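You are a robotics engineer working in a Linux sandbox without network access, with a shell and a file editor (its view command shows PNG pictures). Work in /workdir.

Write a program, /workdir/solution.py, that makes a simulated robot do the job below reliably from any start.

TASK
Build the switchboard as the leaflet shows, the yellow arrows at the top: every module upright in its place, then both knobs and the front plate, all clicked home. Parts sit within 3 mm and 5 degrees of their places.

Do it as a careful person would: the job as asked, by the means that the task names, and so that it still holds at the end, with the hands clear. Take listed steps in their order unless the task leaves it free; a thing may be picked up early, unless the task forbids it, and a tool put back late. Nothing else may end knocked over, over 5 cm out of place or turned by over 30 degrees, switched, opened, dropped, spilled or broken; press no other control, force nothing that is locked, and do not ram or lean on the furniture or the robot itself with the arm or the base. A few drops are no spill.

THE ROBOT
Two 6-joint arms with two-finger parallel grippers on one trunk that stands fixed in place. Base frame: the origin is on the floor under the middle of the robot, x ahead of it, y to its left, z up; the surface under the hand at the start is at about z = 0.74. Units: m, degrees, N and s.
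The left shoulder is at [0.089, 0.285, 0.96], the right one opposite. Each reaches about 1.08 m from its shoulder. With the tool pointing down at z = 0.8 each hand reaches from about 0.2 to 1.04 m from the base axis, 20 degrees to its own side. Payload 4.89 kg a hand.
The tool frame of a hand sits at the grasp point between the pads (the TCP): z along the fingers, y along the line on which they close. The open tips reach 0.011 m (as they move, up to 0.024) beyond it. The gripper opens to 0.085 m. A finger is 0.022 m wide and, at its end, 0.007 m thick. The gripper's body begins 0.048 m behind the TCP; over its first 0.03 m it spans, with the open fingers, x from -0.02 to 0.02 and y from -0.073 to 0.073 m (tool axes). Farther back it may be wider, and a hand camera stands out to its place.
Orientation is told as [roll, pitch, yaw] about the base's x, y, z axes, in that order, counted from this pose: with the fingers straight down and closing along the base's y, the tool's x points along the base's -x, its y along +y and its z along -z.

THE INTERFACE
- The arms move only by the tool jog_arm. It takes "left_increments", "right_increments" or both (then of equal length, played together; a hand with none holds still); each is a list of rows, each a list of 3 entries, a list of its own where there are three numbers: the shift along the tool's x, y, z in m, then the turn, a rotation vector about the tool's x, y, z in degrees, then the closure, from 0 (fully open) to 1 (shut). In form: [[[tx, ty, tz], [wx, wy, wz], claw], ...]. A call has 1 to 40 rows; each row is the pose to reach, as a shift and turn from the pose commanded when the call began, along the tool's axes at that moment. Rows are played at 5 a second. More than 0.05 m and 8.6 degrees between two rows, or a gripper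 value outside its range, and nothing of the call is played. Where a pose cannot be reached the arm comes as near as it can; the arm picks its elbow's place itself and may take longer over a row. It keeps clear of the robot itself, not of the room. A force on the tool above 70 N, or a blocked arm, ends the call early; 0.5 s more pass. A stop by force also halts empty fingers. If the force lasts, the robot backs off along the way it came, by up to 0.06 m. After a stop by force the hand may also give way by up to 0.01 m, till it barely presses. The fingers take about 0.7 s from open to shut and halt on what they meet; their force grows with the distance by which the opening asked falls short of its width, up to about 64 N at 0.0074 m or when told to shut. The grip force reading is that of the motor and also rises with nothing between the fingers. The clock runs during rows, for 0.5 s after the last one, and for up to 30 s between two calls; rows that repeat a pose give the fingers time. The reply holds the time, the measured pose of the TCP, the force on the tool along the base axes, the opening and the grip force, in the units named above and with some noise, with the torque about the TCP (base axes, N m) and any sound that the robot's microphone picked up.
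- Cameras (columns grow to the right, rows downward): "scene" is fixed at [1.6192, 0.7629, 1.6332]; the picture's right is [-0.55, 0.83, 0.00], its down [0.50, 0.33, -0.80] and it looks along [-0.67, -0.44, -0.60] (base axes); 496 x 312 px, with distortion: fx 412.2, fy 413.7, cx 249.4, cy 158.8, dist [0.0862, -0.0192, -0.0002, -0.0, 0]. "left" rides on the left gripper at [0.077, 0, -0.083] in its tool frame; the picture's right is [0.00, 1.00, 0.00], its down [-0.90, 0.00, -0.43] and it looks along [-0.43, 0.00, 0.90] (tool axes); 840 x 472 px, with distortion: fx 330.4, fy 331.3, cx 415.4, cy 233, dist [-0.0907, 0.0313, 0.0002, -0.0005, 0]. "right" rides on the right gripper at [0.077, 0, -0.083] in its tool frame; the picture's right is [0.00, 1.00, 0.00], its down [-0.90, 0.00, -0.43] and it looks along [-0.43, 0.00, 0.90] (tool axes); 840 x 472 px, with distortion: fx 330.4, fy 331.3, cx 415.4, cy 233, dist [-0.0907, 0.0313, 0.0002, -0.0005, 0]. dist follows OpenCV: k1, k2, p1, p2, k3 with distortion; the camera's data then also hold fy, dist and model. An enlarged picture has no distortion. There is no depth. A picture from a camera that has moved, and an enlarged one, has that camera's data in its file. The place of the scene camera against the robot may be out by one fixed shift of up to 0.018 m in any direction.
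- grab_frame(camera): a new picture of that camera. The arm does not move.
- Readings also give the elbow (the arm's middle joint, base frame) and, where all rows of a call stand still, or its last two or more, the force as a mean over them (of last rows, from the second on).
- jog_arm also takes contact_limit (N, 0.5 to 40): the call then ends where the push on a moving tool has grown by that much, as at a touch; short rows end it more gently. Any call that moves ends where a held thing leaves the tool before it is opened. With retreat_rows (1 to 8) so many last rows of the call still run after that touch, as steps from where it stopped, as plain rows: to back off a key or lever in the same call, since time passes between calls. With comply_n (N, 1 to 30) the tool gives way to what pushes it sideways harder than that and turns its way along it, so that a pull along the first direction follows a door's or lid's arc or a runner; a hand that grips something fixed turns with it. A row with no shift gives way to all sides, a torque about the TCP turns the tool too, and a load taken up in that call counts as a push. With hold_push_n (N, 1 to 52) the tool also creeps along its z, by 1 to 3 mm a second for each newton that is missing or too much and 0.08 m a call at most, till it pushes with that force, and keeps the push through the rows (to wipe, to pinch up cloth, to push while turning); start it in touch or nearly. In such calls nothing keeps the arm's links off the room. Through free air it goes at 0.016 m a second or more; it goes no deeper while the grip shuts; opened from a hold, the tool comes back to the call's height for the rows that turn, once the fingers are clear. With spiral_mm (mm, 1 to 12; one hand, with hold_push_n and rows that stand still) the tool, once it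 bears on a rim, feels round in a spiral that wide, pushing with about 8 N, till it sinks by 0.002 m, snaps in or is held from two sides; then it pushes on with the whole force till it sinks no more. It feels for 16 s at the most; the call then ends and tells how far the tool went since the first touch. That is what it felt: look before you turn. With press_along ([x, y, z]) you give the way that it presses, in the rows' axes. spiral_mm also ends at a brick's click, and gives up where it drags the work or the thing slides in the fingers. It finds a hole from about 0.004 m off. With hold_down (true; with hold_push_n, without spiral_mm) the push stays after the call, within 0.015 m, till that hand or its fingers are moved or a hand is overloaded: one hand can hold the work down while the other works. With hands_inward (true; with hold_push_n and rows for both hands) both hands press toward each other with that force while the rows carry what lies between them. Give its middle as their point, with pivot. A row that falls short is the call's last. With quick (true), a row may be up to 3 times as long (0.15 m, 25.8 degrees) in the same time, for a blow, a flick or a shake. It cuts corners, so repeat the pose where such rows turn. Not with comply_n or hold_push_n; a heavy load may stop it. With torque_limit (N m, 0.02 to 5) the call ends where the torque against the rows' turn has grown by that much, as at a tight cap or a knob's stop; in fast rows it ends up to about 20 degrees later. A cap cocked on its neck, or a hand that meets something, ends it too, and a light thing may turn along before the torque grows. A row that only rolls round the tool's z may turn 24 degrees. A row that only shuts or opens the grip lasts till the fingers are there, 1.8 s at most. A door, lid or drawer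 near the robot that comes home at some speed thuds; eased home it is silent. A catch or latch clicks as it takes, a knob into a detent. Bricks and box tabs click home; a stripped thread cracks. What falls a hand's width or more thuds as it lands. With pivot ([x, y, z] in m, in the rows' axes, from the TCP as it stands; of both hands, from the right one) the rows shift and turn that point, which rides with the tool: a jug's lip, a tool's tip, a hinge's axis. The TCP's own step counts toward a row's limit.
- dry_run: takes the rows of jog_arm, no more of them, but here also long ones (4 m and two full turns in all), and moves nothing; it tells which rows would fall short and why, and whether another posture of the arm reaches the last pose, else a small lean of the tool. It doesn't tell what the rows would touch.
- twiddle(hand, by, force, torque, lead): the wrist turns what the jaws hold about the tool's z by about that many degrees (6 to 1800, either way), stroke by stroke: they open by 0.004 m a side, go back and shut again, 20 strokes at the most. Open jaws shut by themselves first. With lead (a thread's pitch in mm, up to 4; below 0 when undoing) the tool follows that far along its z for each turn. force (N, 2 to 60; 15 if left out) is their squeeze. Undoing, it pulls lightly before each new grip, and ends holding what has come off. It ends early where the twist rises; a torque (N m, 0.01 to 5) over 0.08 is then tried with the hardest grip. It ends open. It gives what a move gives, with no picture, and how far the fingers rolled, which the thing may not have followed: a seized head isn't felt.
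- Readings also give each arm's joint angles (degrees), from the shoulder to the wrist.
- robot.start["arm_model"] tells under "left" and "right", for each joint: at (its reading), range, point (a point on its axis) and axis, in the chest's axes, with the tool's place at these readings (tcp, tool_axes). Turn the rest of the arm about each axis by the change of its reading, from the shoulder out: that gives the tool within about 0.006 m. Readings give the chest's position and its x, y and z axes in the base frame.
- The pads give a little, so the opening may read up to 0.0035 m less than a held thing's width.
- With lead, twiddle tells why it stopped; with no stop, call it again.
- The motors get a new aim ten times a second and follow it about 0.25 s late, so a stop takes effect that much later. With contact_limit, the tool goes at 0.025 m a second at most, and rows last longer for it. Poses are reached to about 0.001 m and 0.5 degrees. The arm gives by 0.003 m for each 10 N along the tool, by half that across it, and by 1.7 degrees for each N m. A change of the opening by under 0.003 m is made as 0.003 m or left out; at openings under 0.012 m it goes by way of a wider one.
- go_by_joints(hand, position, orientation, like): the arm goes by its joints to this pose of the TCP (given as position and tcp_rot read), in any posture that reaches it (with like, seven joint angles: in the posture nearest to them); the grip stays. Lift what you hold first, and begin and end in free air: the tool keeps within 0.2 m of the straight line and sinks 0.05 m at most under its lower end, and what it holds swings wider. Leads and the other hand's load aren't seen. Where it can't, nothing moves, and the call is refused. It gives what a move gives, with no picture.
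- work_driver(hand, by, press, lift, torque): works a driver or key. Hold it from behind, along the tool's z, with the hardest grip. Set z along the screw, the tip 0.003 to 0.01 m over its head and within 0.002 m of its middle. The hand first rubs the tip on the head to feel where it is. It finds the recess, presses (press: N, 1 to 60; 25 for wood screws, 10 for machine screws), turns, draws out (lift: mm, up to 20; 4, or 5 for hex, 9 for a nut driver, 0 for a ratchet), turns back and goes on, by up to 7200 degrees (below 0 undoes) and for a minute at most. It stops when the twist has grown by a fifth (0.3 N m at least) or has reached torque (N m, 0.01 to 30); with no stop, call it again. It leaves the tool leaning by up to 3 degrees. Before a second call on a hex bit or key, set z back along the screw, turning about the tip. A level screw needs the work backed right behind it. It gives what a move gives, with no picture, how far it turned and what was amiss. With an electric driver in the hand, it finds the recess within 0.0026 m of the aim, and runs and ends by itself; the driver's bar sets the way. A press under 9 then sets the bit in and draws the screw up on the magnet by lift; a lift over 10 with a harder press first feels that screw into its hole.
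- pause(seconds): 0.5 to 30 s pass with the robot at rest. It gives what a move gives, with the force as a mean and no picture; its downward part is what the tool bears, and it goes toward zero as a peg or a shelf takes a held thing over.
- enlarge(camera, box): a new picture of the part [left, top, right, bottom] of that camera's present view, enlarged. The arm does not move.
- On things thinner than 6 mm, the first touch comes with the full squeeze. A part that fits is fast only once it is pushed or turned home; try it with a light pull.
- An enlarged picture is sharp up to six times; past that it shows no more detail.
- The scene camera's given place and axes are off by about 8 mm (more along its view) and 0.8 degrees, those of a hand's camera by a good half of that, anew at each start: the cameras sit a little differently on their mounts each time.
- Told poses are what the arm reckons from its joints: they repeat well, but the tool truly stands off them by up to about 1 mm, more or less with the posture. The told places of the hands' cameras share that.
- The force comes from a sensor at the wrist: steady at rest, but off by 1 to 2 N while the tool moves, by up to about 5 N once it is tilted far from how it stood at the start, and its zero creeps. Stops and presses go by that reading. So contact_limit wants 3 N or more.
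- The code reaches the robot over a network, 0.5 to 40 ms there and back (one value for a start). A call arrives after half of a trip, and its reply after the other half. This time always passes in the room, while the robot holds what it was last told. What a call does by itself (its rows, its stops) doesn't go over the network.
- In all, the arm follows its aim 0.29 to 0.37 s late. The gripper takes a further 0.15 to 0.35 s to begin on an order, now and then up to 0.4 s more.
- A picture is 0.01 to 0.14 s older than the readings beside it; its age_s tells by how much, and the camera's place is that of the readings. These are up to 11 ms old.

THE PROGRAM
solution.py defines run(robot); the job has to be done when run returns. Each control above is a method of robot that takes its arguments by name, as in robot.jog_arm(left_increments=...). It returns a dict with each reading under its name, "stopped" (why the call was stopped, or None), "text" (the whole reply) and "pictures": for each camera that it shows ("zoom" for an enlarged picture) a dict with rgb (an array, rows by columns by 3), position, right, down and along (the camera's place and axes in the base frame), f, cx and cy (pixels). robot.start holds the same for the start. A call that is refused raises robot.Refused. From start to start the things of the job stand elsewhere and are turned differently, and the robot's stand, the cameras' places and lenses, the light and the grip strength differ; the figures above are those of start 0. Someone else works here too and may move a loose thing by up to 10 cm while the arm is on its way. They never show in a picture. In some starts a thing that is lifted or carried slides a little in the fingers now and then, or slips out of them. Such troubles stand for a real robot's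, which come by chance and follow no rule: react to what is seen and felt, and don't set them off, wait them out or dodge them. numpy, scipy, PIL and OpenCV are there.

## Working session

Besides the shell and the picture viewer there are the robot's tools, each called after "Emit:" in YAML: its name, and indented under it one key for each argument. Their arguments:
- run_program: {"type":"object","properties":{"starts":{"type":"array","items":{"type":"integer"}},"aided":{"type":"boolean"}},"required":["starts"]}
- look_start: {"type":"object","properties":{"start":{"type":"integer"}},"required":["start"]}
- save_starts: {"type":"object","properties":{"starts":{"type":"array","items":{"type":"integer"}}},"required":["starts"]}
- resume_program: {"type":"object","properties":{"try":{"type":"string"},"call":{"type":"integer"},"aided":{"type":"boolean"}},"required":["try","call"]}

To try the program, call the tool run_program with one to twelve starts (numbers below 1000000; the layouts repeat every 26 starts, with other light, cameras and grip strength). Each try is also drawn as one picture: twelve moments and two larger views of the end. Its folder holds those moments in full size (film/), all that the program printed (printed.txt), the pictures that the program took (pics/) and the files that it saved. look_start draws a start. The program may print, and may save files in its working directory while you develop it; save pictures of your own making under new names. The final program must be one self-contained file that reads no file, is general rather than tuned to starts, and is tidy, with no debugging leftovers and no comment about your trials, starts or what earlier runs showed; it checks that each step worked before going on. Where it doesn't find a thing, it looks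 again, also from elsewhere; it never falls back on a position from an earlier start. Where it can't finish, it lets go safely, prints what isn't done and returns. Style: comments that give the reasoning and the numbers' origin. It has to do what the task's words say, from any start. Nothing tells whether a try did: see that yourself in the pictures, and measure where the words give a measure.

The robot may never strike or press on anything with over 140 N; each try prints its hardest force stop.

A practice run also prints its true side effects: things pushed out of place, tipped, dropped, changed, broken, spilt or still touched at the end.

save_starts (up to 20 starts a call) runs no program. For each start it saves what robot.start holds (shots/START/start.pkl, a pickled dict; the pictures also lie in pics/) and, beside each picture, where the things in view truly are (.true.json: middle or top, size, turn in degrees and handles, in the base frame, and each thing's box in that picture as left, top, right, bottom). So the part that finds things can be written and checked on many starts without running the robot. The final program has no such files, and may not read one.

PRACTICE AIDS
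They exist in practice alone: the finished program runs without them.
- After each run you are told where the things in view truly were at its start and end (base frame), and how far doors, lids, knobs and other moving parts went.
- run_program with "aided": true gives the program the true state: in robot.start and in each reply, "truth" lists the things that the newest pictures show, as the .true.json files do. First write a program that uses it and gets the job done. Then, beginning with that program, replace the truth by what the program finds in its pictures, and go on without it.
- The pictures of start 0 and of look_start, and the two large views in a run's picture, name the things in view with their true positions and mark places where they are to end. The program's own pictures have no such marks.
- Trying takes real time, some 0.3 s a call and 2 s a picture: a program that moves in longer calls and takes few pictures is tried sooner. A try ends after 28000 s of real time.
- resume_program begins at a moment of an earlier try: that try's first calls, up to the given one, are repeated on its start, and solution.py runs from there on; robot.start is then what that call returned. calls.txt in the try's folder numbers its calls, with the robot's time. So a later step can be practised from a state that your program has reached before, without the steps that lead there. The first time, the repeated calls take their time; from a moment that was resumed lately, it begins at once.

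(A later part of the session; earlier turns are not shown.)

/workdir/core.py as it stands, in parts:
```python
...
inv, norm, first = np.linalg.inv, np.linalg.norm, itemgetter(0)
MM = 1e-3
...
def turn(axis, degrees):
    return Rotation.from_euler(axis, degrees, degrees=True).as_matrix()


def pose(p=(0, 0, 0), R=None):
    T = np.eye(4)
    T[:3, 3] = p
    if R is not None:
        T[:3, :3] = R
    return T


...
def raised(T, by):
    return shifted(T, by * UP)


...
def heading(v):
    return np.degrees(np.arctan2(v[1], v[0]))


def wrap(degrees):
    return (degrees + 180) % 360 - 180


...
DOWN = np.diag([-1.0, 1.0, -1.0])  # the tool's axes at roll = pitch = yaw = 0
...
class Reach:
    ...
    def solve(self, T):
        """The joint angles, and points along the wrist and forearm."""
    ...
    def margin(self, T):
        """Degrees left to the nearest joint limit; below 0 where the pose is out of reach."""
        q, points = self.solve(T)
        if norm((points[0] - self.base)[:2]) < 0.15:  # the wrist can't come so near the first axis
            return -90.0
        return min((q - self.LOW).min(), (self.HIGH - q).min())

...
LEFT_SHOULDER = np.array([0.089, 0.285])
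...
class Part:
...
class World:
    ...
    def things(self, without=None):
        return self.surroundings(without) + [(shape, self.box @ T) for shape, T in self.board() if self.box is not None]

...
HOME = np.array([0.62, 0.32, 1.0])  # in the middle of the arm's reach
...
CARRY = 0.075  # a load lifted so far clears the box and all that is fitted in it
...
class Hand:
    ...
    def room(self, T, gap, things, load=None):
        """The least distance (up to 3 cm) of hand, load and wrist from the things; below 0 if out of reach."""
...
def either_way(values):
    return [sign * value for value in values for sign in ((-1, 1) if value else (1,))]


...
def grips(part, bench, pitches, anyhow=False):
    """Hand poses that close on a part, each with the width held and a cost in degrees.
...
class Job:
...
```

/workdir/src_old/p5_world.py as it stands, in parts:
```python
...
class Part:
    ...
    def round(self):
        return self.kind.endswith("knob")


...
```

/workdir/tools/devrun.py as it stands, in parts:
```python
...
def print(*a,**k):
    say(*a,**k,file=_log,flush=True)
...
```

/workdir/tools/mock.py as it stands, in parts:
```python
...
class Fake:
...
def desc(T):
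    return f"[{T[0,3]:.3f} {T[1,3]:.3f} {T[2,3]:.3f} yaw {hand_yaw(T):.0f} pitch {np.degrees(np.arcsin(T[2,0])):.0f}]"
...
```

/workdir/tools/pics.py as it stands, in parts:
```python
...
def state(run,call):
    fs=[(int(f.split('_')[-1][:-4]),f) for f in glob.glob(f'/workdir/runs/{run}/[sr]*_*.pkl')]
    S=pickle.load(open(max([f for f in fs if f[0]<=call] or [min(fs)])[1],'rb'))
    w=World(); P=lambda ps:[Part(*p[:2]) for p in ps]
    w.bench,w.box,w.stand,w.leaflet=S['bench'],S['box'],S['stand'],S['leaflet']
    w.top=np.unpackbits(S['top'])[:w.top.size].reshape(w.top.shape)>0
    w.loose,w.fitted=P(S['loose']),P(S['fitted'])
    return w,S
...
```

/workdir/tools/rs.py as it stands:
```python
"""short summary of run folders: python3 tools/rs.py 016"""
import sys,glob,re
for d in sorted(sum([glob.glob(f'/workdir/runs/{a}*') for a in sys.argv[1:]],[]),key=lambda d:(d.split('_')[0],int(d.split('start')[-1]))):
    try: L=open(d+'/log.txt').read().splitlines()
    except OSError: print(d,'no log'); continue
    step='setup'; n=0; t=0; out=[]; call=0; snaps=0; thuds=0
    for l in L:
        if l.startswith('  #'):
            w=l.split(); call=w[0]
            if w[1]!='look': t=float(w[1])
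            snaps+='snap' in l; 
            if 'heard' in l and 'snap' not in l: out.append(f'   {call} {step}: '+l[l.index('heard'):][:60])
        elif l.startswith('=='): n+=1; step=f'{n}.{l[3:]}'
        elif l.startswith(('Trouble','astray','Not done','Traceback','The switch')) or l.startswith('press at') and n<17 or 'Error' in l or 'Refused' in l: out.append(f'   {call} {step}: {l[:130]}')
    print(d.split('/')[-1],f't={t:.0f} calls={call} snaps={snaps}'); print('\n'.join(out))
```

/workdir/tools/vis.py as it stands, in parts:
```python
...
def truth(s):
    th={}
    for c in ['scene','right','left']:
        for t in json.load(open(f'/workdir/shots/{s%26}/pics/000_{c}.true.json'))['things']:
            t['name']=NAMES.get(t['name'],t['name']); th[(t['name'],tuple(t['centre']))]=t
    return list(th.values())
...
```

```bash
cd /workdir; python3 tools/rs.py 017 | cut -c1-150 | grep -v "astray" | head -n 150
```

```text
017_start13 t=370 calls=#165 snaps=1
   #56 2.light switch: Trouble: TEST DROP light switch
   #72 2.light switch: Trouble: no way to take the light switch
   #80 2.light switch: Trouble: no way to take the light switch
   #110 2.light switch: Trouble: no way to take the light switch
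   #118 2.light switch: Trouble: no way to take the light switch
   #126 2.light switch: Trouble: no way to take the light switch
   #156 2.light switch: Trouble: no way to take the light switch
   #164 2.light switch: Trouble: no way to take the light switch
   #164 2.light switch: Not done: light switch, light switch, light switch, bell push, two-way switch, fan regulator, light switch, light switch, dimm
017_start14 t=1421 calls=#611 snaps=13
   #142 7.fan regulator: Trouble: TEST DROP fan regulator
   #200 9.light switch: Trouble: the light switch isn't where it was
   #247 10.dimmer: Trouble: TEST DROP dimmer
   #265 10.dimmer: Trouble: the dimmer isn't where it was
   #328 11.five-pin insert: Trouble: TEST DROP five-pin insert
   #349 11.five-pin insert: Trouble: the fingers didn't close on the five-pin insert
   #387 13.charger: Trouble: the charger isn't where it was
   #399 13.charger: Trouble: stopped in row 2 (left hand): the held thing left the tool; the commanded pose is now the measured one
   #434 14.five-pin insert: Trouble: the five-pin insert isn't where it was
   #474 14.five-pin insert: Trouble: no five-pin insert is to be seen
   #512 14.five-pin insert: Trouble: no five-pin insert is to be seen
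   #540 14.five-pin insert: Trouble: no way to take the five-pin insert
   #548 14.five-pin insert: Trouble: no way to take the five-pin insert
   #556 14.five-pin insert: Trouble: no way to take the five-pin insert
   #596 14.five-pin insert: Trouble: no five-pin insert is to be seen
   #610 14.five-pin insert: Trouble: no way to take the five-pin insert
   #610 14.five-pin insert: Not done: five-pin insert, white knob, black knob, front plate
017_start15 t=696 calls=#229 snaps=3
   #40 1.two-way switch: Trouble: TEST DROP two-way switch
   #120 4.light switch: Trouble: TEST DROP light switch
   #136 4.light switch: Trouble: no way to take the light switch
   #144 4.light switch: Trouble: no way to take the light switch
   #174 4.light switch: Trouble: no way to take the light switch
   #182 4.light switch: Trouble: no way to take the light switch
   #190 4.light switch: Trouble: no way to take the light switch
   #220 4.light switch: Trouble: no way to take the light switch
   #228 4.light switch: Trouble: no way to take the light switch
   #228 4.light switch: Not done: light switch, bell push, two-way switch, fan regulator, light switch, light switch, dimmer, five-pin insert, power s
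017_start16 t=1278 calls=#638 snaps=17
   #39 1.two-way switch: Trouble: the fingers didn't close on the two-way switch
   #195 7.fan regulator: Trouble: the fan regulator doesn't sit as it was taken
   #299 10.dimmer: Trouble: TEST DROP dimmer
   #337 11.five-pin insert: Trouble: TEST DROP five-pin insert
   #426 13.charger: Trouble: TEST DROP charger
   #498 14.five-pin insert: Trouble: TEST DROP five-pin insert
   #541 15.white knob: Trouble: the white knob isn't where it was
   #637 17.front plate: The switchboard is built.
017_start17 t=1181 calls=#601 snaps=14
   #85 4.light switch: Trouble: TEST DROP light switch
   #104 4.light switch: press at 1.2543480440683694
   #128 5.bell push: Trouble: TEST DROP bell push
   #205 7.fan regulator: Trouble: TEST DROP fan regulator
   #243 8.light switch: Trouble: TEST DROP light switch
   #309 10.dimmer: Trouble: TEST DROP dimmer
   #317 10.dimmer: Trouble: the dimmer isn't where it was
   #389 11.five-pin insert: Trouble: TEST DROP five-pin insert
   #469 14.five-pin insert: Trouble: TEST DROP five-pin insert
   #485 14.five-pin insert: Trouble: the five-pin insert isn't where it was
   #556 15.white knob: Trouble: TEST DROP white knob
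   #588 15.white knob: Trouble: the white knob doesn't go in
   #590 15.white knob: Trouble: no place to put the white knob
   #592 15.white knob: Trouble: no place to put the white knob
   #594 15.white knob: Trouble: no place to put the white knob
   #596 15.white knob: Trouble: no place to put the white knob
   #598 15.white knob: Trouble: no place to put the white knob
   #600 15.white knob: Trouble: no place to put the white knob
   #600 15.white knob: Not done: white knob, black knob, front plate
017_start18 t=1313 calls=#588 snaps=9
   #98 4.light switch: Trouble: TEST DROP light switch
   #129 5.bell push: Trouble: no way to take the bell push
   #168 5.bell push: Trouble: TEST DROP bell push
   #223 6.two-way switch: Trouble: the two-way switch isn't where it was
   #265 7.fan regulator: Trouble: TEST DROP fan regulator
   #381 10.dimmer: Trouble: TEST DROP dimmer
   #389 10.dimmer: Trouble: the dimmer isn't where it was
   #427 10.dimmer: Trouble: the dimmer isn't where it was
   #465 10.dimmer: Trouble: the dimmer isn't where it was
   #503 10.dimmer: Trouble: the dimmer isn't where it was
   #541 10.dimmer: Trouble: the dimmer isn't where it was
   #579 10.dimmer: Trouble: the dimmer isn't where it was
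   #587 10.dimmer: Trouble: the dimmer isn't where it was
   #587 10.dimmer: Not done: dimmer, five-pin insert, power switch, charger, five-pin insert, white knob, black knob, front plate
017_start19 t=3583 calls=#759 snaps=5
   #70 3.light switch: Trouble: TEST DROP light switch
   #91 3.light switch: Trouble: the fingers didn't close on the light switch
   #99 3.light switch: Trouble: the light switch isn't where it was
   #268 6.two-way switch: Trouble: the two-way switch won't stand ready
   #334 6.two-way switch: Trouble: the two-way switch won't stand ready
   #400 6.two-way switch: Trouble: the two-way switch won't stand ready
   #480 6.two-way switch: Trouble: the two-way switch won't stand ready
   #546 6.two-way switch: Trouble: the two-way switch won't stand ready
   #612 6.two-way switch: Trouble: the two-way switch won't stand ready
   #692 6.two-way switch: Trouble: the two-way switch won't stand ready
   #758 6.two-way switch: Trouble: the two-way switch won't stand ready
   #758 6.two-way switch: Not done: two-way switch, fan regulator, light switch, light switch, dimmer, five-pin insert, power switch, charger, five-pi
017_start20 t=1013 calls=#484 snaps=2
   #55 2.light switch: Trouble: TEST DROP light switch
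   #115 3.light switch: Trouble: TEST DROP light switch
   #184 3.light switch: Trouble: the light switch doesn't go in
   #219 3.light switch: Trouble: the light switch doesn't go in
   #279 3.light switch: Trouble: the light switch doesn't go in
   #346 3.light switch: Trouble: the light switch doesn't go in
   #409 3.light switch: Trouble: the light switch doesn't go in
   #464 3.light switch: Trouble: the light switch doesn't go in
   #483 3.light switch: Trouble: the fingers didn't close on the light switch
   #483 3.light switch: Not done: light switch, light switch, bell push, two-way switch, fan regulator, light switch, light switch, dimmer, five-pin i
```

```bash
cd /workdir; cat tools/pics.py; grep -n "== two-way" runs/017_start19/log.txt; awk '/== two-way/{c++} c>=2' runs/017_start19/log.txt | head -n 75 | cut -c1-230
```

```text
"""python3 tools/pics.py run_folder cols scale n n n ...  -> view/a.png   (n = call numbers of log.txt)"""
import sys,cv2,glob,json,re,pickle; from vis import *
import functools
@functools.lru_cache(None)
def index(run):
    d=f'/workdir/runs/{run}'; files=sorted(glob.glob(d+'/pics/*_zoom.png'),key=lambda f:int(f.split('/')[-1].split('_')[0])); out={}; k=0; last=None
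    for l in open(d+'/log.txt'):
        if not l.startswith('  #'): continue
        w=l.split(); n=int(w[0][1:])
        if w[1]=='look':
            if k<len(files): out[n]=(files[k],last)
            k+=1
        else:
            m=re.search(r'\[([^\]]*)\] \[([^\]]*)\] F \[[^\]]*\] \[[^\]]*\] (\S+)',l)
            last=(pose(eval(m[1]),turn('xyz',eval(m[2]))@DOWN),float(m[3]))
    return out
def state(run,call):
    fs=[(int(f.split('_')[-1][:-4]),f) for f in glob.glob(f'/workdir/runs/{run}/[sr]*_*.pkl')]
    S=pickle.load(open(max([f for f in fs if f[0]<=call] or [min(fs)])[1],'rb'))
    w=World(); P=lambda ps:[Part(*p[:2]) for p in ps]
    w.bench,w.box,w.stand,w.leaflet=S['bench'],S['box'],S['stand'],S['leaflet']
    w.top=np.unpackbits(S['top'])[:w.top.size].reshape(w.top.shape)>0
    w.loose,w.fitted=P(S['loose']),P(S['fitted'])
    return w,S
def getview(run,n,S):
    f,(T,gap)=index(run)[n]; p=json.load(open(f[:-3]+'json')); p['rgb']=cv2.imread(f)[...,::-1].copy()
    return View(p,S['mount'],S['wood'],T,gap)
if __name__=='__main__':
  d,cols,sc=sys.argv[1],int(sys.argv[2]),float(sys.argv[3])
  ims=[]
  for a in sys.argv[4:]:
    dd,n=(a.split(':') if ':' in a else (d,a)); d=dd
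    im=cv2.imread(index(dd)[int(n)][0])[...,::-1].copy()
    cv2.putText(im,dd[4:]+':'+n,(8,28),0,0.9,(255,0,255),2); ims.append(im)
  sheet(ims,cols,'/workdir/view/a.png',sc)
35:== two-way switch
277:== two-way switch
== two-way switch
  #209 462.2 13 [ 0.2058 -0.3496 -0.0684]  [0.5507, 0.2097, 0.8549] [-0.1, 0.1, -47.6] F [-0.3, 0.7, 0.3] [-0.08, -0.02, -0.01] 0.0567 0.1
  #210 look
  #211 493.5 3 [0.0004 0.0021 0.0494]  [0.5518, 0.2116, 0.8056] [-0.1, 0.1, -47.6] F [-0.4, 0.8, 0.5] [-0.12, -0.02, 0.02] 0.0567 0.0
  #212 496.0 9 [-0.0003 -0.      0.0351] {'contact_limit': 5} [0.5523, 0.2118, 0.7713] [0.1, -0.2, -47.3] F [-0.2, 0.9, 0.4] [-0.13, -0.02, 0.01] 0.0567 0.2
  #213 497.6 1 [ 0.     -0.0006  0.0008]  [0.5521, 0.2116, 0.7705] [0.1, -0.2, -47.8] F [-0.3, 0.7, 0.5] [-0.1, -0.03, 0.01] 0.0448 41.1
took two-way switch [0.5455 0.2184 0.7505] 0.0448 41.1 0
  #214 498.7 2 [-0.0003  0.0001 -0.075 ]  [0.5519, 0.211, 0.8451] [0.1, -0.2, -47.7] F [-0.2, 0.5, -0.5] [-0.08, 0.0, -0.02] 0.0448 40.7
  #215 500.2 4 [-0.0221 -0.0192 -0.0004]  [0.5532, 0.1817, 0.8449] [0.1, -0.1, -59.9] F [-0.2, 1.1, -0.5] [-0.16, 0.0, 0.0] 0.0448 40.7
  #216 look
held two-way switch 0.83 [-0.14   -0.6533 -0.1885] [-0.0966  0.8338  0.1659]
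  #217 501.2 1 [0.0008 0.0001 0.0295]  [0.5528, 0.1825, 0.816] [0.0, -0.7, -60.3] F [-0.2, 0.4, 0.1] [-0.06, -0.02, 0.0] 0.0448 41.1
  #218 504.6 14 [0.0006 0.     0.05  ] {'contact_limit': 4} [0.5528, 0.1826, 0.7705] [0.1, -0.7, -60.3] F [0.2, 0.3, 0.8] [-0.05, -0.02, -0.01] 0.0448 41.1 stopped in row 14 (left hand): the force on the tool changed by as much as
put 0.055943198798202864
  #219 505.9 1 [-0.  0.  0.]  [0.5527, 0.1826, 0.7705] [0.0, -0.7, -60.3] F [-0.2, 0.7, 0.1] [-0.1, -0.02, 0.0] 0.0567 0.0
  #220 507.4 4 [-0.     0.    -0.085]  [0.5523, 0.1836, 0.8553] [0.1, -0.7, -60.3] F [-0.5, 0.5, -0.1] [-0.07, -0.05, -0.02] 0.0567 0.1
  #221 538.7 3 [-0.0018 -0.0005 -0.0002]  [0.5533, 0.1816, 0.8555] [0.0, 0.1, -59.9] F [-0.1, 1.0, 0.1] [-0.14, 0.02, -0.02] 0.0567 0.1
  #222 look
  #223 570.0 3 [ 0.0009 -0.0007  0.05  ]  [0.5511, 0.1818, 0.8059] [0.1, 0.0, -60.5] F [0.4, 0.9, 0.5] [-0.12, 0.08, 0.01] 0.0567 0.0
  #224 572.5 9 [-0.0003  0.0011  0.0354] {'contact_limit': 5} [0.5523, 0.1823, 0.7705] [0.0, 0.0, -60.4] F [0.1, 0.6, 0.3] [-0.09, 0.03, 0.02] 0.0567 0.0
  #225 574.1 1 [-0.0001 -0.0001  0.    ]  [0.5524, 0.1816, 0.7704] [-0.1, 0.0, -60.8] F [-0.1, 0.9, 0.3] [-0.12, 0.01, 0.0] 0.0448 41.0
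took two-way switch [0.5476 0.1904 0.7505] 0.0448 41.0 0
  #226 575.2 2 [-0.     -0.0001 -0.075 ]  [0.5524, 0.1823, 0.8452] [-0.2, 0.1, -60.8] F [-0.3, 1.0, -0.5] [-0.14, -0.04, -0.01] 0.0448 40.4
  #227 576.5 3 [-0.0006 -0.0002 -0.0002]  [0.5531, 0.1814, 0.8454] [-0.1, 0.0, -60.3] F [0.1, 1.0, -0.6] [-0.15, 0.04, -0.02] 0.0448 41.3
  #228 look
held two-way switch 0.86 [ 0.0309 -0.4076 -0.137 ] [-0.0594  0.711   0.0989]
  #229 577.5 1 [0.0007 0.0001 0.03  ]  [0.553, 0.1824, 0.8155] [0.0, -1.1, -60.4] F [-0.1, 0.8, -0.4] [-0.13, 0.0, 0.02] 0.0448 41.2
  #230 580.9 14 [ 0.001 -0.     0.05 ] {'contact_limit': 4} [0.5525, 0.1822, 0.7705] [0.0, -1.0, -60.4] F [0.1, 0.3, 0.9] [-0.08, -0.01, 0.01] 0.0448 41.3 stopped in row 14 (left hand): the force on the tool changed by as much as 
put 0.11515088702518383
  #231 582.2 1 [-0.  0.  0.]  [0.5524, 0.1822, 0.7705] [0.0, -1.0, -60.4] F [-0.2, 0.7, 0.2] [-0.12, -0.02, 0.0] 0.0567 0.0
  #232 583.7 4 [ 0.    -0.    -0.085]  [0.552, 0.1838, 0.8559] [0.0, -1.0, -60.4] F [-0.3, 0.6, -0.5] [-0.09, -0.04, -0.03] 0.0567 0.0
  #233 615.0 3 [-0.0016 -0.0005  0.0004]  [0.552, 0.1821, 0.8556] [-0.1, 0.0, -59.9] F [-0.1, 1.2, -0.1] [-0.17, 0.01, -0.02] 0.0567 0.1
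  #234 look
  #235 646.3 3 [ 0.0002 -0.0002  0.0501]  [0.5523, 0.1822, 0.8055] [-0.1, 0.0, -60.4] F [-0.2, 0.4, 0.1] [-0.04, -0.02, 0.0] 0.0567 0.1
  #236 648.8 9 [ 0.0003 -0.0005  0.035 ] {'contact_limit': 5} [0.5516, 0.1816, 0.7702] [-0.1, 0.0, -60.9] F [-0.1, 0.9, 0.2] [-0.13, 0.0, 0.01] 0.0567 0.0
  #237 650.4 1 [ 0.0005  0.0003 -0.0003]  [0.5511, 0.1824, 0.7702] [0.4, 0.0, -60.4] F [0.3, 1.0, 0.4] [-0.14, 0.04, -0.01] 0.0448 41.1
took two-way switch [0.547  0.1904 0.7505] 0.0448 41.1 0
  #238 651.5 2 [ 0.      0.0005 -0.075 ]  [0.5517, 0.1827, 0.8456] [0.4, 0.0, -60.4] F [-0.4, 0.8, -0.3] [-0.11, -0.05, -0.02] 0.0448 41.2
  #239 652.9 3 [ 0.     -0.0003  0.0004]  [0.5513, 0.1825, 0.8455] [0.4, 0.0, -59.8] F [0.0, 0.9, -0.6] [-0.13, 0.01, 0.0] 0.0448 41.0
  #240 look
held two-way switch 0.87 [ 0.2892 -0.2909  0.0048] [-0.0255  0.9512 -0.048 ]
  #241 653.8 1 [0.     0.0003 0.0301]  [0.5514, 0.1824, 0.8153] [0.0, -1.0, -59.9] F [0.1, 0.8, -0.3] [-0.12, 0.01, 0.0] 0.0448 41.7
  #242 657.1 14 [0.0009 0.     0.05  ] {'contact_limit': 4} [0.5517, 0.1827, 0.7706] [0.0, -1.0, -59.9] F [0.2, 0.9, 0.3] [-0.09, 0.02, 0.0] 0.0448 40.7 stopped in row 14 (left hand): the force on the tool changed by as much as wa
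put 0.23995443577096154
  #243 658.4 1 [0. 0. 0.]  [0.5516, 0.1827, 0.7706] [0.0, -1.0, -59.9] F [-0.1, 0.8, 0.4] [-0.11, 0.01, 0.0] 0.0567 0.0
  #244 659.9 4 [ 0.    -0.    -0.085]  [0.5508, 0.1843, 0.8556] [0.0, -1.0, -59.9] F [-0.2, 0.7, 0.1] [-0.09, -0.01, -0.01] 0.0567 0.0
  #245 691.2 3 [-0.0023 -0.0002  0.0001]  [0.5521, 0.1826, 0.8554] [0.0, 0.0, -59.9] F [-0.1, 0.9, -0.1] [-0.14, 0.01, -0.02] 0.0567 0.1
  #246 look
  #247 722.5 3 [ 0.     -0.0007  0.0499]  [0.5511, 0.1818, 0.8058] [0.0, 0.0, -59.9] F [0.3, 0.9, 0.4] [-0.12, 0.06, 0.01] 0.0567 0.0
  #248 725.1 9 [0.0002 0.0006 0.0353] {'contact_limit': 5} [0.5521, 0.1822, 0.77] [-0.1, 0.0, -59.4] F [0.0, 0.8, 0.0] [-0.13, 0.01, 0.01] 0.0567 0.1
  #249 726.7 1 [ 0.0004 -0.0005 -0.0005]  [0.5512, 0.1818, 0.771] [-0.1, 0.0, -59.8] F [0.4, 1.0, -0.1] [-0.14, 0.07, 0.0] 0.0448 40.7
took two-way switch [0.5467 0.1905 0.7505] 0.0448 40.7 0
  #250 727.8 2 [-0.     -0.0001 -0.075 ]  [0.5509, 0.1826, 0.8458] [-0.1, 0.0, -59.8] F [-0.2, 0.9, -0.2] [-0.13, 0.0, -0.01] 0.0448 40.7
  #251 729.1 3 [-0.0008  0.0003 -0.0002]  [0.5516, 0.1815, 0.8464] [-0.1, 0.0, -59.8] F [0.0, 0.8, -0.6] [-0.12, 0.01, -0.02] 0.0448 40.7
  #252 look
held two-way switch 0.87 [-0.0037 -0.4649 -0.2175] [-0.0758  0.9836  0.1919]
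  #253 730.1 1 [0.0008 0.0008 0.0305]  [0.5521, 0.183, 0.8163] [0.0, -1.0, -60.4] F [-0.1, 0.7, -0.2] [-0.11, -0.02, 0.0] 0.0448 40.9
  #254 733.4 14 [ 0.0009 -0.      0.05  ] {'contact_limit': 4} [0.552, 0.1829, 0.771] [0.0, -1.0, -60.3] F [1.1, 0.9, 1.1] [-0.15, 0.13, 0.02] 0.0448 40.8 stopped in row 14 (left hand): the force on the tool changed by as much as 
put 0.05564164706750585
  #255 734.7 1 [-0.  0.  0.]  [0.552, 0.183, 0.771] [0.0, -1.0, -60.3] F [0.5, 1.2, 0.4] [-0.17, 0.09, 0.01] 0.0567 0.1
  #256 736.2 4 [ 0.     0.    -0.085]  [0.5512, 0.1837, 0.8562] [0.0, -1.0, -60.3] F [0.2, 0.8, -0.3] [-0.12, 0.05, -0.02] 0.0567 0.0
  #257 767.5 3 [-0.0013 -0.0005  0.0007]  [0.5517, 0.1827, 0.8553] [-0.1, 0.0, -59.8] F [0.3, 1.1, -0.1] [-0.17, 0.06, -0.01] 0.0567 0.1
  #258 look
  #259 798.9 3 [ 0.     -0.0004  0.0498]  [0.5512, 0.1821, 0.8057] [-0.1, 0.1, -60.7] F [0.0, 1.2, 0.2] [-0.17, 0.02, 0.01] 0.0567 0.0
  #260 801.4 9 [0.0002 0.0004 0.0352] {'contact_limit': 5} [0.5513, 0.1821, 0.7698] [-0.2, 0.1, -60.7] F [0.3, 1.0, 0.2] [-0.14, 0.05, 0.01] 0.0567 0.0
  #261 803.0 1 [ 0.0003  0.0002 -0.0007]  [0.5517, 0.1833, 0.7711] [0.3, -0.3, -60.3] F [0.2, 0.9, 0.3] [-0.16, 0.05, -0.01] 0.0448 41.0
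took two-way switch [0.5467 0.1907 0.7505] 0.0448 41.0 0
  #262 804.1 2 [-0.0004  0.0004 -0.075 ]  [0.5517, 0.1833, 0.8456] [0.3, -0.3, -60.2] F [0.0, 0.8, -0.6] [-0.14, 0.01, -0.02] 0.0448 40.3
  #263 805.4 3 [-0.     -0.0007 -0.0005]  [0.5511, 0.1828, 0.8468] [0.3, -0.3, -60.3] F [0.1, 0.8, -0.7] [-0.11, 0.03, -0.03] 0.0448 41.3
  #264 look
held two-way switch 0.85 [-0.6405 -0.6203 -0.1928] [-0.0268  0.7536 -0.2437]
  #265 806.4 1 [0.0012 0.0005 0.0308]  [0.5514, 0.184, 0.8159] [0.4, -0.9, -59.8] F [0.2, 0.7, -0.2] [-0.1, 0.04, 0.01] 0.0448 41.1
  #266 809.7 14 [ 0.0008 -0.0003  0.05  ] {'contact_limit': 4} [0.5513, 0.184, 0.7709] [0.3, -0.8, -59.8] F [0.4, 0.6, 0.5] [-0.1, 0.05, 0.01] 0.0448 40.9 stopped in row 14 (left hand): the force on the tool changed by as much as 
put -0.11022595527543366
  #267 811.0 1 [0. 0. 0.]  [0.5513, 0.1841, 0.7709] [0.3, -0.8, -59.8] F [0.1, 0.4, -0.1] [-0.06, 0.04, 0.0] 0.0567 0.0
```

```bash
cd /workdir; cat tools/m4.py; cat tools/vis.py | head -n 40; cat tools/a8.py; ls runs/017_start19 | head -n 40
```

```text
from mock import *
def loadW(s):
    W=World(); W.top,W.box,W.stand,W.leaflet,L=pickle.load(open(f'/workdir/data/W{s}.pkl','rb')); W.loose=[Part(*p) for p in L]; return W
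if __name__=='__main__':
    for s in map(int,sys.argv[2:]): print('start',s); mock(loadW(s),int(sys.argv[1]))
import sys; sys.path.insert(0,'/workdir'); sys.path.insert(0,'/workdir/tools')
from core import *
import pickle,json,glob
from shw import sheet
def draw(view,things,im=None,col=(0,255,0),others=()):
    im=view.rgb.copy() if im is None else im
    for shape,T in things:
        P=apply(T,shape.rim); s=view.clear(P,[(shape,T)]+list(others))
        for u,v in view.project(P[s]): cv2.circle(im,(int(round(u*16)),int(round(v*16))),16,col,-1,cv2.LINE_AA,4)
    return im
def rest_pose(shape,R,x,y,z=0.74):
    T=pose([0,0,0],R); c=apply(T,shape.middle); T[:3,3]=[x-c[0],y-c[1],z-apply(T,shape.corners)[:,2].min()]; return T
NAMES={'phone charger insert':'charger','light dimmer':'dimmer','white fan knob':'white knob','black dimmer knob':'black knob'}
def undist(pic):
    p=dict(pic); K=np.array([[p['f'],0,p['cx']],[0,p['fy'],p['cy']],[0,0,1]]);K2=K.copy();K2[1,1]=p['f']
    p['rgb']=cv2.undistort(p['rgb'],K,np.array(p['dist']),None,K2); return p
def truth(s):
    th={}
    for c in ['scene','right','left']:
        for t in json.load(open(f'/workdir/shots/{s%26}/pics/000_{c}.true.json'))['things']:
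            t['name']=NAMES.get(t['name'],t['name']); th[(t['name'],tuple(t['centre']))]=t
    return list(th.values())
def load_setup(path):
    S=pickle.load(open(path,'rb'))
    V=[View(d,S['mount'],WOOD,d['T'],OPEN) for d in S['views']]
    wood=np.median([v.wood for v in V[:7]],0)
    V=[View(d,S['mount'],wood,d['T'],OPEN) for d in S['views']]
    W=World(); W.map_bench(V[:7]); W.box=S['box'].copy(); W.box[2,3]=0.74
    return W,V,S
def compare(W,s):
    used=set()
    for t in truth(s):
        if t['name'] not in SHAPES: continue
        c=np.array(t['centre']); p=min(W.loose,key=lambda p:norm(p.middle-c)); d=norm(p.middle-c)
        if d>0.015: print('  MISSING',t['name'],c); continue
        used.add(id(p))
        dy=wrap(heading(p.T[:3,1])-90-t['yaw']) if not p.round else 0
        bad=p.kind!=t['name'] or abs(dy)>4 or d>0.004 or p.upright!=(t['tilt']<10)
        if bad or p.match<1.1: print('  ','BAD' if bad else 'low',t['name'],p.kind,c,((p.middle-c)*1e3).round(1),round(dy,1),t['tilt'],round(p.match,2),round(p.share,2))
    for p in W.loose:
from a1 import *
from mock import mock,desc,Fake
def plan(W,kind,part=None):
    J=Job(Fake()); J.world=J.hand.world=W; J.arm.aim=J.arm.pose=pose(HOME,DOWN)
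    step=[s for s in J.to_do if s.kind==kind][0]; part=part or [p for p in W.loose if p.kind==kind][-1]; t=time.time()
    g=J.grip_for_seat(part,step) or J.grip_to_ready(part,step)
    print(kind,'sits',J.sits_in(part,step),g and (desc(g.T),'roll',np.degrees(np.arcsin(g.T[2,1])).round(),g.width.round(4),g.opening.round(4),apply(inv(part.T),apply(g.T,[0,0,tip_reach(g.width)]))*1e3,None if g.spot is None else (g.spot[:3,3],g.spot[:3,2])),round(time.time()-t,1))
    return g
if __name__=='__main__':
  for k in 'abc':
    W,V,kind,true=case(k); W.loose.append(Part(kind,np.load(f'/workdir/data/stray_{k}.npy'),True)); plan(W,kind)
  W,S=state('016_start3',329); plan(W,'white knob')
calls.txt
film
film.png
log.txt
pics
printed.txt
r_268.pkl
r_334.pkl
r_400.pkl
r_480.pkl
r_546.pkl
r_612.pkl
r_692.pkl
r_70.pkl
r_91.pkl
r_99.pkl
s1_46.pkl
s2_61.pkl
s3_154.pkl
s4_169.pkl
s5_208.pkl
solution.py
```

View /workdir/runs/017_start19/film.png

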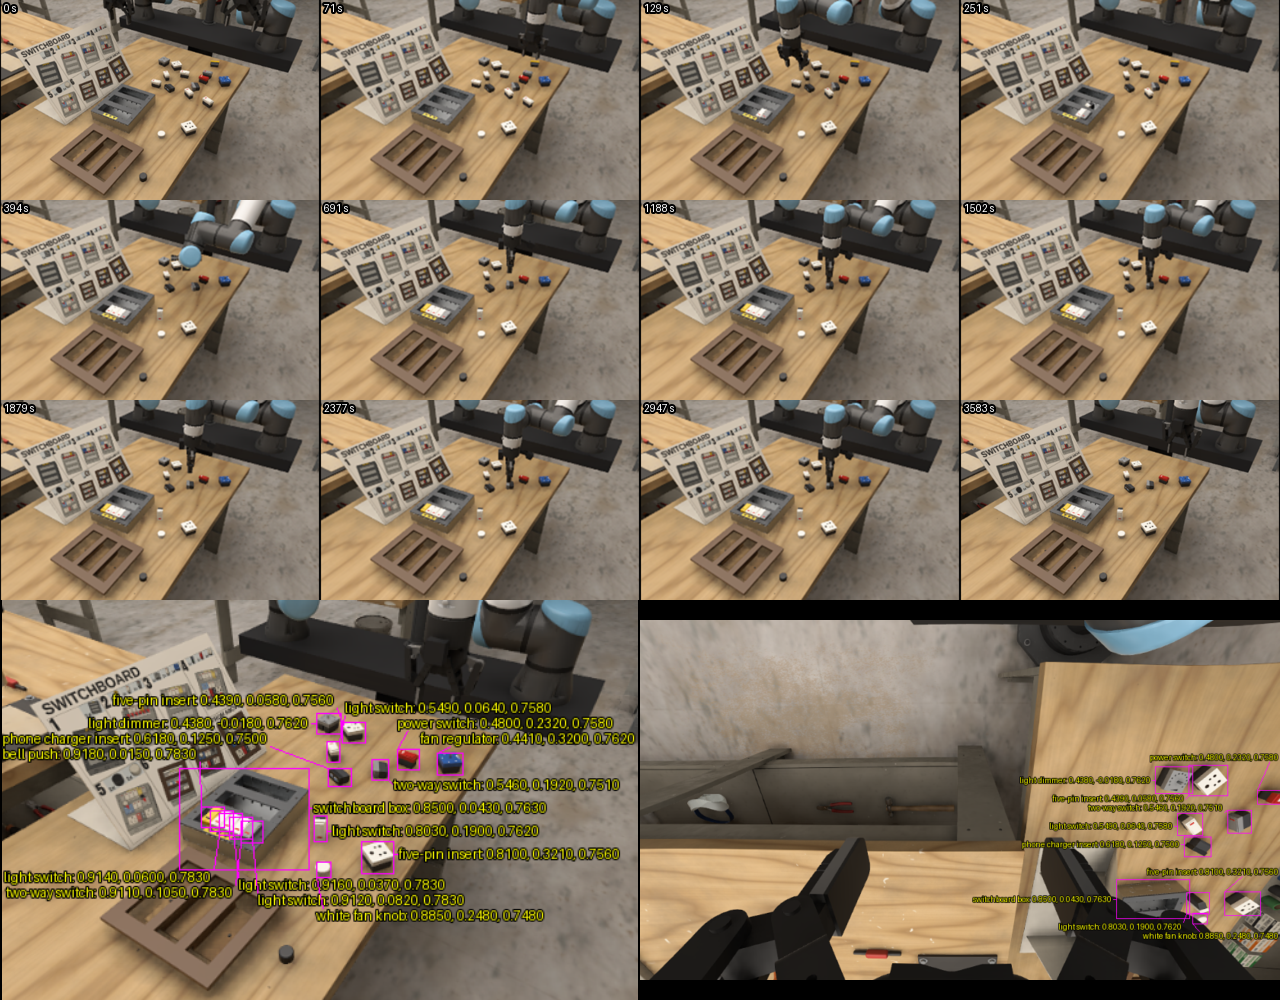

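```bash
cd /workdir/tools; cat mock.py; cat > b1.py <<'E'
from pics import *
from mock import Fake,desc
import time
W,S=state('017_start19',209)
J=Job(Fake()); J.world=J.hand.world=W; J.arm.aim=J.arm.pose=pose(HOME,DOWN); vars(J.hand.reach).update(S['reach'])
step=J.to_do[5]; seat=W.box@step.T
print(seat[:3,3])
P=Part(step.kind,seat)
for T,w,c in grips(P,W.bench,either_way((0,10,20,30))):
    print(desc(T),[ (round(J.hand.reach.margin(raised(T,b))),round(J.hand.room(raised(T,b),w+7*MM,W.things())*1e3,1)) for b in (0.002,0.04,CARRY)],J.hand.reach.solve(raised(T,CARRY))[0].round())
E
python3 b1.py
```

```text
"""planner test without vision: a kinematic stand-in for the robot"""
from vis import *
import core,time
np.set_printoptions(precision=3,suppress=True,linewidth=200)
START=pickle.load(open('/workdir/shots/0/start.pkl','rb'))
class Fake:
    start=START
def desc(T):
    return f"[{T[0,3]:.3f} {T[1,3]:.3f} {T[2,3]:.3f} yaw {hand_yaw(T):.0f} pitch {np.degrees(np.arcsin(T[2,0])):.0f}]"
def mock(W,verbose=True):
    J=Job(Fake()); J.world=W; J.hand.world=W; A=J.arm; H=J.hand
    A.aim=A.pose=pose(HOME,DOWN); A.rows=0
    def play(poses,opening=None,**o):
        if opening is not None: A.opening=A.gap=opening
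        A.rows+=len(poses)
        worst=min(H.reach.margin(P) for P in poses)
        if worst<-2: print('   OUT OF REACH',round(worst,1),desc(poses[-1]))
        A.aim=A.pose=poses[-1]
    A.play=play
    def approach(part,step):
        g=J.grip_for_seat(part,step) or J.grip_to_ready(part,step)
        if g is None: raise Trouble('no way to take '+part.kind+str(part.middle))
        return part,g
    J.approach=approach
    def take(part,g):
        T,width,opening=g[:3]
        H.go(backed(T,STAND_OFF),opening); A.move(T); A.gap=width
        if verbose>1 or part.flat or part.round: print('   take',part.kind,part.middle,desc(T),'margin',round(H.reach.margin(T)),('off',apply(inv(part.T),with_tips(T,width)).round(3)) if part.flat else '')
        W.loose.remove(part); part.T=inv(T)@part.T; H.held=part; A.move(raised(T,CARRY))
    def with_tips(T,w): return apply(T,[0,0,tip_reach(w)])
    def put_down(S,slack=0):
        load=H.held; T=S@inv(load.T); H.go(raised(T,CARRY)); A.move(T); H.held=None; load.T=S; W.loose.append(load); A.move(backed(T,STAND_OFF))
        if verbose>1 or load.flat or load.round: print('   put',load.middle,desc(T))
    J.take,J.put_down=take,put_down
    for step in list(J.to_do):
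        t=time.time()
        try:
            seat=J.fetch(step); load=H.held; T=W.box@seat@inv(load.T)
            H.go(raised(T,0.053)); A.move(raised(T,0.01)); H.held=None; W.fitted.append(step); A.move(raised(T,0.05))
            if verbose>1 or abs(T[2,0])>0.1 or step.flat: print('   seat',step.kind,desc(T))
            P=H.over(apply(W.box@step.T,[0,0.033,0.008] if step.flat else [0,0,0.016] if step.round else [0,0,0.032]),0 if step.flat or step.round else 0.0396,J.along_rows())
            if abs(P[2,0])>0.1: print('   press',step.kind,desc(P))
        except Trouble as e:
            print('   TROUBLE',step.kind,e); H.held=None; A.aim=A.pose=pose(HOME,DOWN)
            if step not in W.fitted: W.fitted.append(step)
        if time.time()-t>3: print('   slow',step.kind,round(time.time()-t,1))
    print('   rows',A.rows)
if __name__=='__main__':
  for s in map(int,sys.argv[1:]):
    W,V,S=load_setup(f'/workdir/runs/010_start{s}/S.pkl')
    print('start',s)
    W.find_leaflet(V[:7]); W.find_plate(V[:7])
    for v in V[:6]: W.observe(v)
    compare(W,s)
    pickle.dump((W.top,W.box,W.stand,W.leaflet,[(p.kind,p.T) for p in W.loose]),open(f'/workdir/data/W{s}.pkl','wb'))
    mock(W)
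[ 0.919 -0.008  0.765]
[0.919 -0.008 0.811 yaw -85 pitch 0] [(-12, -1000.0), (-12, -1000.0), (-12, -1000.0)] [ 18.  79.   0.  79.  90. -67.]
[0.919 -0.005 0.811 yaw -85 pitch -10] [(-12, -1000.0), (-12, -1000.0), (-12, -1000.0)] [ 16.  79.   0.  83.  81. -69.]
[0.919 -0.011 0.811 yaw -85 pitch 10] [(-12, -1000.0), (-12, -1000.0), (-12, -1000.0)] [ 21.  79.   0.  75.  99. -64.]
[0.918 -0.002 0.810 yaw -85 pitch -20] [(3, np.float64(3.1)), (-3, -1000.0), (-12, -1000.0)] [ 13.  80.   0.  87.  71. -71.]
[0.920 -0.015 0.810 yaw -85 pitch 20] [(-12, -1000.0), (-12, -1000.0), (-12, -1000.0)] [ 23.  79.   0.  70. 108. -60.]
[0.918 0.001 0.809 yaw -85 pitch -30] [(17, np.float64(1.4)), (15, np.float64(24.6)), (12, 30.0)] [ 11.  70.  24. 103.  61. -72.]
[0.920 -0.018 0.809 yaw -85 pitch 30] [(-12, -1000.0), (-12, -1000.0), (-12, -1000.0)] [ 25.  80.   0.  64. 116. -56.]
[0.919 -0.008 0.811 yaw 95 pitch 0] [(-12, -1000.0), (-12, -1000.0), (-12, -1000.0)] [ 18.  79.   0.  79.  90. 113.]
[0.919 -0.011 0.811 yaw 95 pitch -10] [(-12, -1000.0), (-12, -1000.0), (-12, -1000.0)] [ 21.  79.   0.  75.  99. 116.]
[0.919 -0.005 0.811 yaw 95 pitch 10] [(-12, -1000.0), (-12, -1000.0), (-12, -1000.0)] [ 16.  79.   0.  83.  81. 111.]
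[0.920 -0.015 0.810 yaw 95 pitch -20] [(-12, -1000.0), (-12, -1000.0), (-12, -1000.0)] [ 23.  79.   0.  70. 108. 120.]
[0.918 -0.002 0.810 yaw 95 pitch 20] [(3, np.float64(3.1)), (-3, -1000.0), (-12, -1000.0)] [ 13.  80.   0.  87.  71. 109.]
[0.920 -0.018 0.809 yaw 95 pitch -30] [(-12, -1000.0), (-12, -1000.0), (-12, -1000.0)] [ 25.  80.   0.  64. 116. 124.]
[0.918 0.001 0.809 yaw 95 pitch 30] [(17, np.float64(1.4)), (15, np.float64(24.6)), (12, 30.0)] [ 11.  70.  24. 103.  61. 108.]
```

```bash
cd /workdir/tools; cat > b2.py <<'E'
from pics import *
from mock import Fake,desc
J=Job(Fake()); R=J.hand.reach
for s in range(26):
    t=[t for t in truth(s) if 'box' in t['name']][0]
    B=pose([*t['centre'][:2],0.74],turn('z',t['yaw'])); out=[]
    for k,step in enumerate(J.to_do[:14]):
        P=Part(step.kind,B@step.T); best=None
        for pit in (0,10,20,30,40):
            if any(min(R.margin(raised(T,b)) for b in (0,CARRY))>0 for T,w,c in grips(P,0.74,either_way((pit,)))): best=pit; break
        out.append(best)
    far=max(norm((B@st.T)[:2,3]-LEFT_SHOULDER) for st in J.to_do)
    print(s,t['centre'][:2],t['yaw'],round(far,3),out)
import glob
for d in sorted(glob.glob('/workdir/runs/01[5-7]_*')):
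    fs=sorted(glob.glob(d+'/s*_*.pkl'),key=lambda f:int(f.split('_')[-1][:-4]))
    if not fs: continue
    b=[pickle.load(open(f,'rb'))['box'] for f in fs]
    for k,(a,c) in enumerate(zip(b,b[1:])):
        if norm((a-c)[:2,3])>0.008: print(d[-12:],k+2,a[:2,3].round(3),(c-a)[:2,3].round(3),round(wrap(heading(c[:,0])-heading(a[:,0]))))
E
python3 b2.py
```

```text
0 [0.863, 0.237] 179.0 0.837 [0, 0, 0, 0, 0, 0, 0, 0, 0, 0, 0, 0, 0, 0]
1 [0.86, 0.078] -170.0 0.878 [20, 10, 10, 0, 0, 0, 10, 0, 0, 0, 0, 0, 0, 0]
2 [0.804, 0.195] -177.0 0.79 [0, 0, 0, 0, 0, 0, 0, 0, 0, 0, 0, 0, 0, 0]
3 [0.805, 0.212] 179.0 0.784 [0, 0, 0, 0, 0, 0, 0, 0, 0, 0, 0, 0, 0, 0]
4 [0.82, 0.233] -178.0 0.798 [0, 0, 0, 0, 0, 0, 0, 0, 0, 0, 0, 0, 0, 0]
5 [0.819, 0.32] -136.0 0.817 [0, 0, 0, 0, 0, 0, 0, 0, 0, 0, 0, 0, 0, 0]
6 [0.819, 0.084] -171.0 0.836 [10, 0, 0, 0, 0, 0, 0, 0, 0, 0, 0, 0, 0, 0]
7 [0.804, 0.046] 178.0 0.828 [10, 0, 0, 0, 0, 0, 0, 0, 0, 0, 0, 0, 0, 0]
8 [0.84, 0.177] -175.0 0.83 [0, 0, 0, 0, 0, 0, 0, 0, 0, 0, 0, 0, 0, 0]
9 [0.843, 0.249] -179.0 0.818 [0, 0, 0, 0, 0, 0, 0, 0, 0, 0, 0, 0, 0, 0]
10 [0.857, 0.153] 96.0 0.855 [0, 0, 0, 0, 0, 0, 0, 0, 0, 0, 10, 10, 0, 0]
11 [0.847, 0.334] -49.0 0.846 [0, 0, 0, 0, 0, 0, 0, 0, 0, 0, 0, 0, 0, 0]
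12 [0.873, 0.249] 179.0 0.845 [0, 0, 0, 0, 0, 0, 0, 0, 0, 0, 0, 0, 0, 0]
13 [0.8, 0.051] 180.0 0.824 [10, 0, 0, 0, 0, 0, 0, 0, 0, 0, 0, 0, 0, 0]
14 [0.86, 0.133] 169.0 0.845 [10, 0, 0, 0, 0, 0, 0, 0, 0, 0, 0, 0, 0, 0]
15 [0.861, 0.139] 96.0 0.862 [0, 0, 0, 0, 0, 0, 0, 0, 0, 0, 20, 10, 0, 0]
16 [0.833, 0.211] 180.0 0.812 [0, 0, 0, 0, 0, 0, 0, 0, 0, 0, 0, 0, 0, 0]
17 [0.872, 0.323] 47.0 0.862 [0, 0, 0, 0, 0, 0, 0, 0, 0, 0, 0, 0, 0, 0]
18 [0.841, 0.164] -162.0 0.842 [10, 0, 0, 0, 0, 0, 0, 0, 0, 0, 0, 0, 0, 0]
19 [0.845, 0.045] -85.0 0.876 [0, 10, 10, 20, 20, 30, 0, 0, 0, 0, 0, 0, 0, 0]
20 [0.843, 0.093] 77.0 0.846 [0, 0, 0, 0, 0, 0, 0, 0, 0, 0, 30, 20, 20, 10]
21 [0.886, 0.282] -137.0 0.883 [10, 10, 0, 0, 0, 0, 0, 0, 0, 0, 0, 0, 0, 0]
22 [0.852, 0.049] -80.0 0.883 [0, 10, 10, 20, 20, 30, 0, 0, 0, 0, 0, 0, 0, 0]
23 [0.831, 0.123] -97.0 0.832 [0, 0, 0, 0, 0, 10, 0, 0, 0, 0, 0, 0, 0, 0]
24 [0.833, 0.082] 87.0 0.846 [0, 0, 0, 0, 0, 0, 0, 0, 0, 0, 10, 10, 0, 0]
25 [0.834, 0.258] 95.0 0.817 [0, 0, 0, 0, 0, 0, 0, 0, 0, 0, 0, 0, 0, 0]
```

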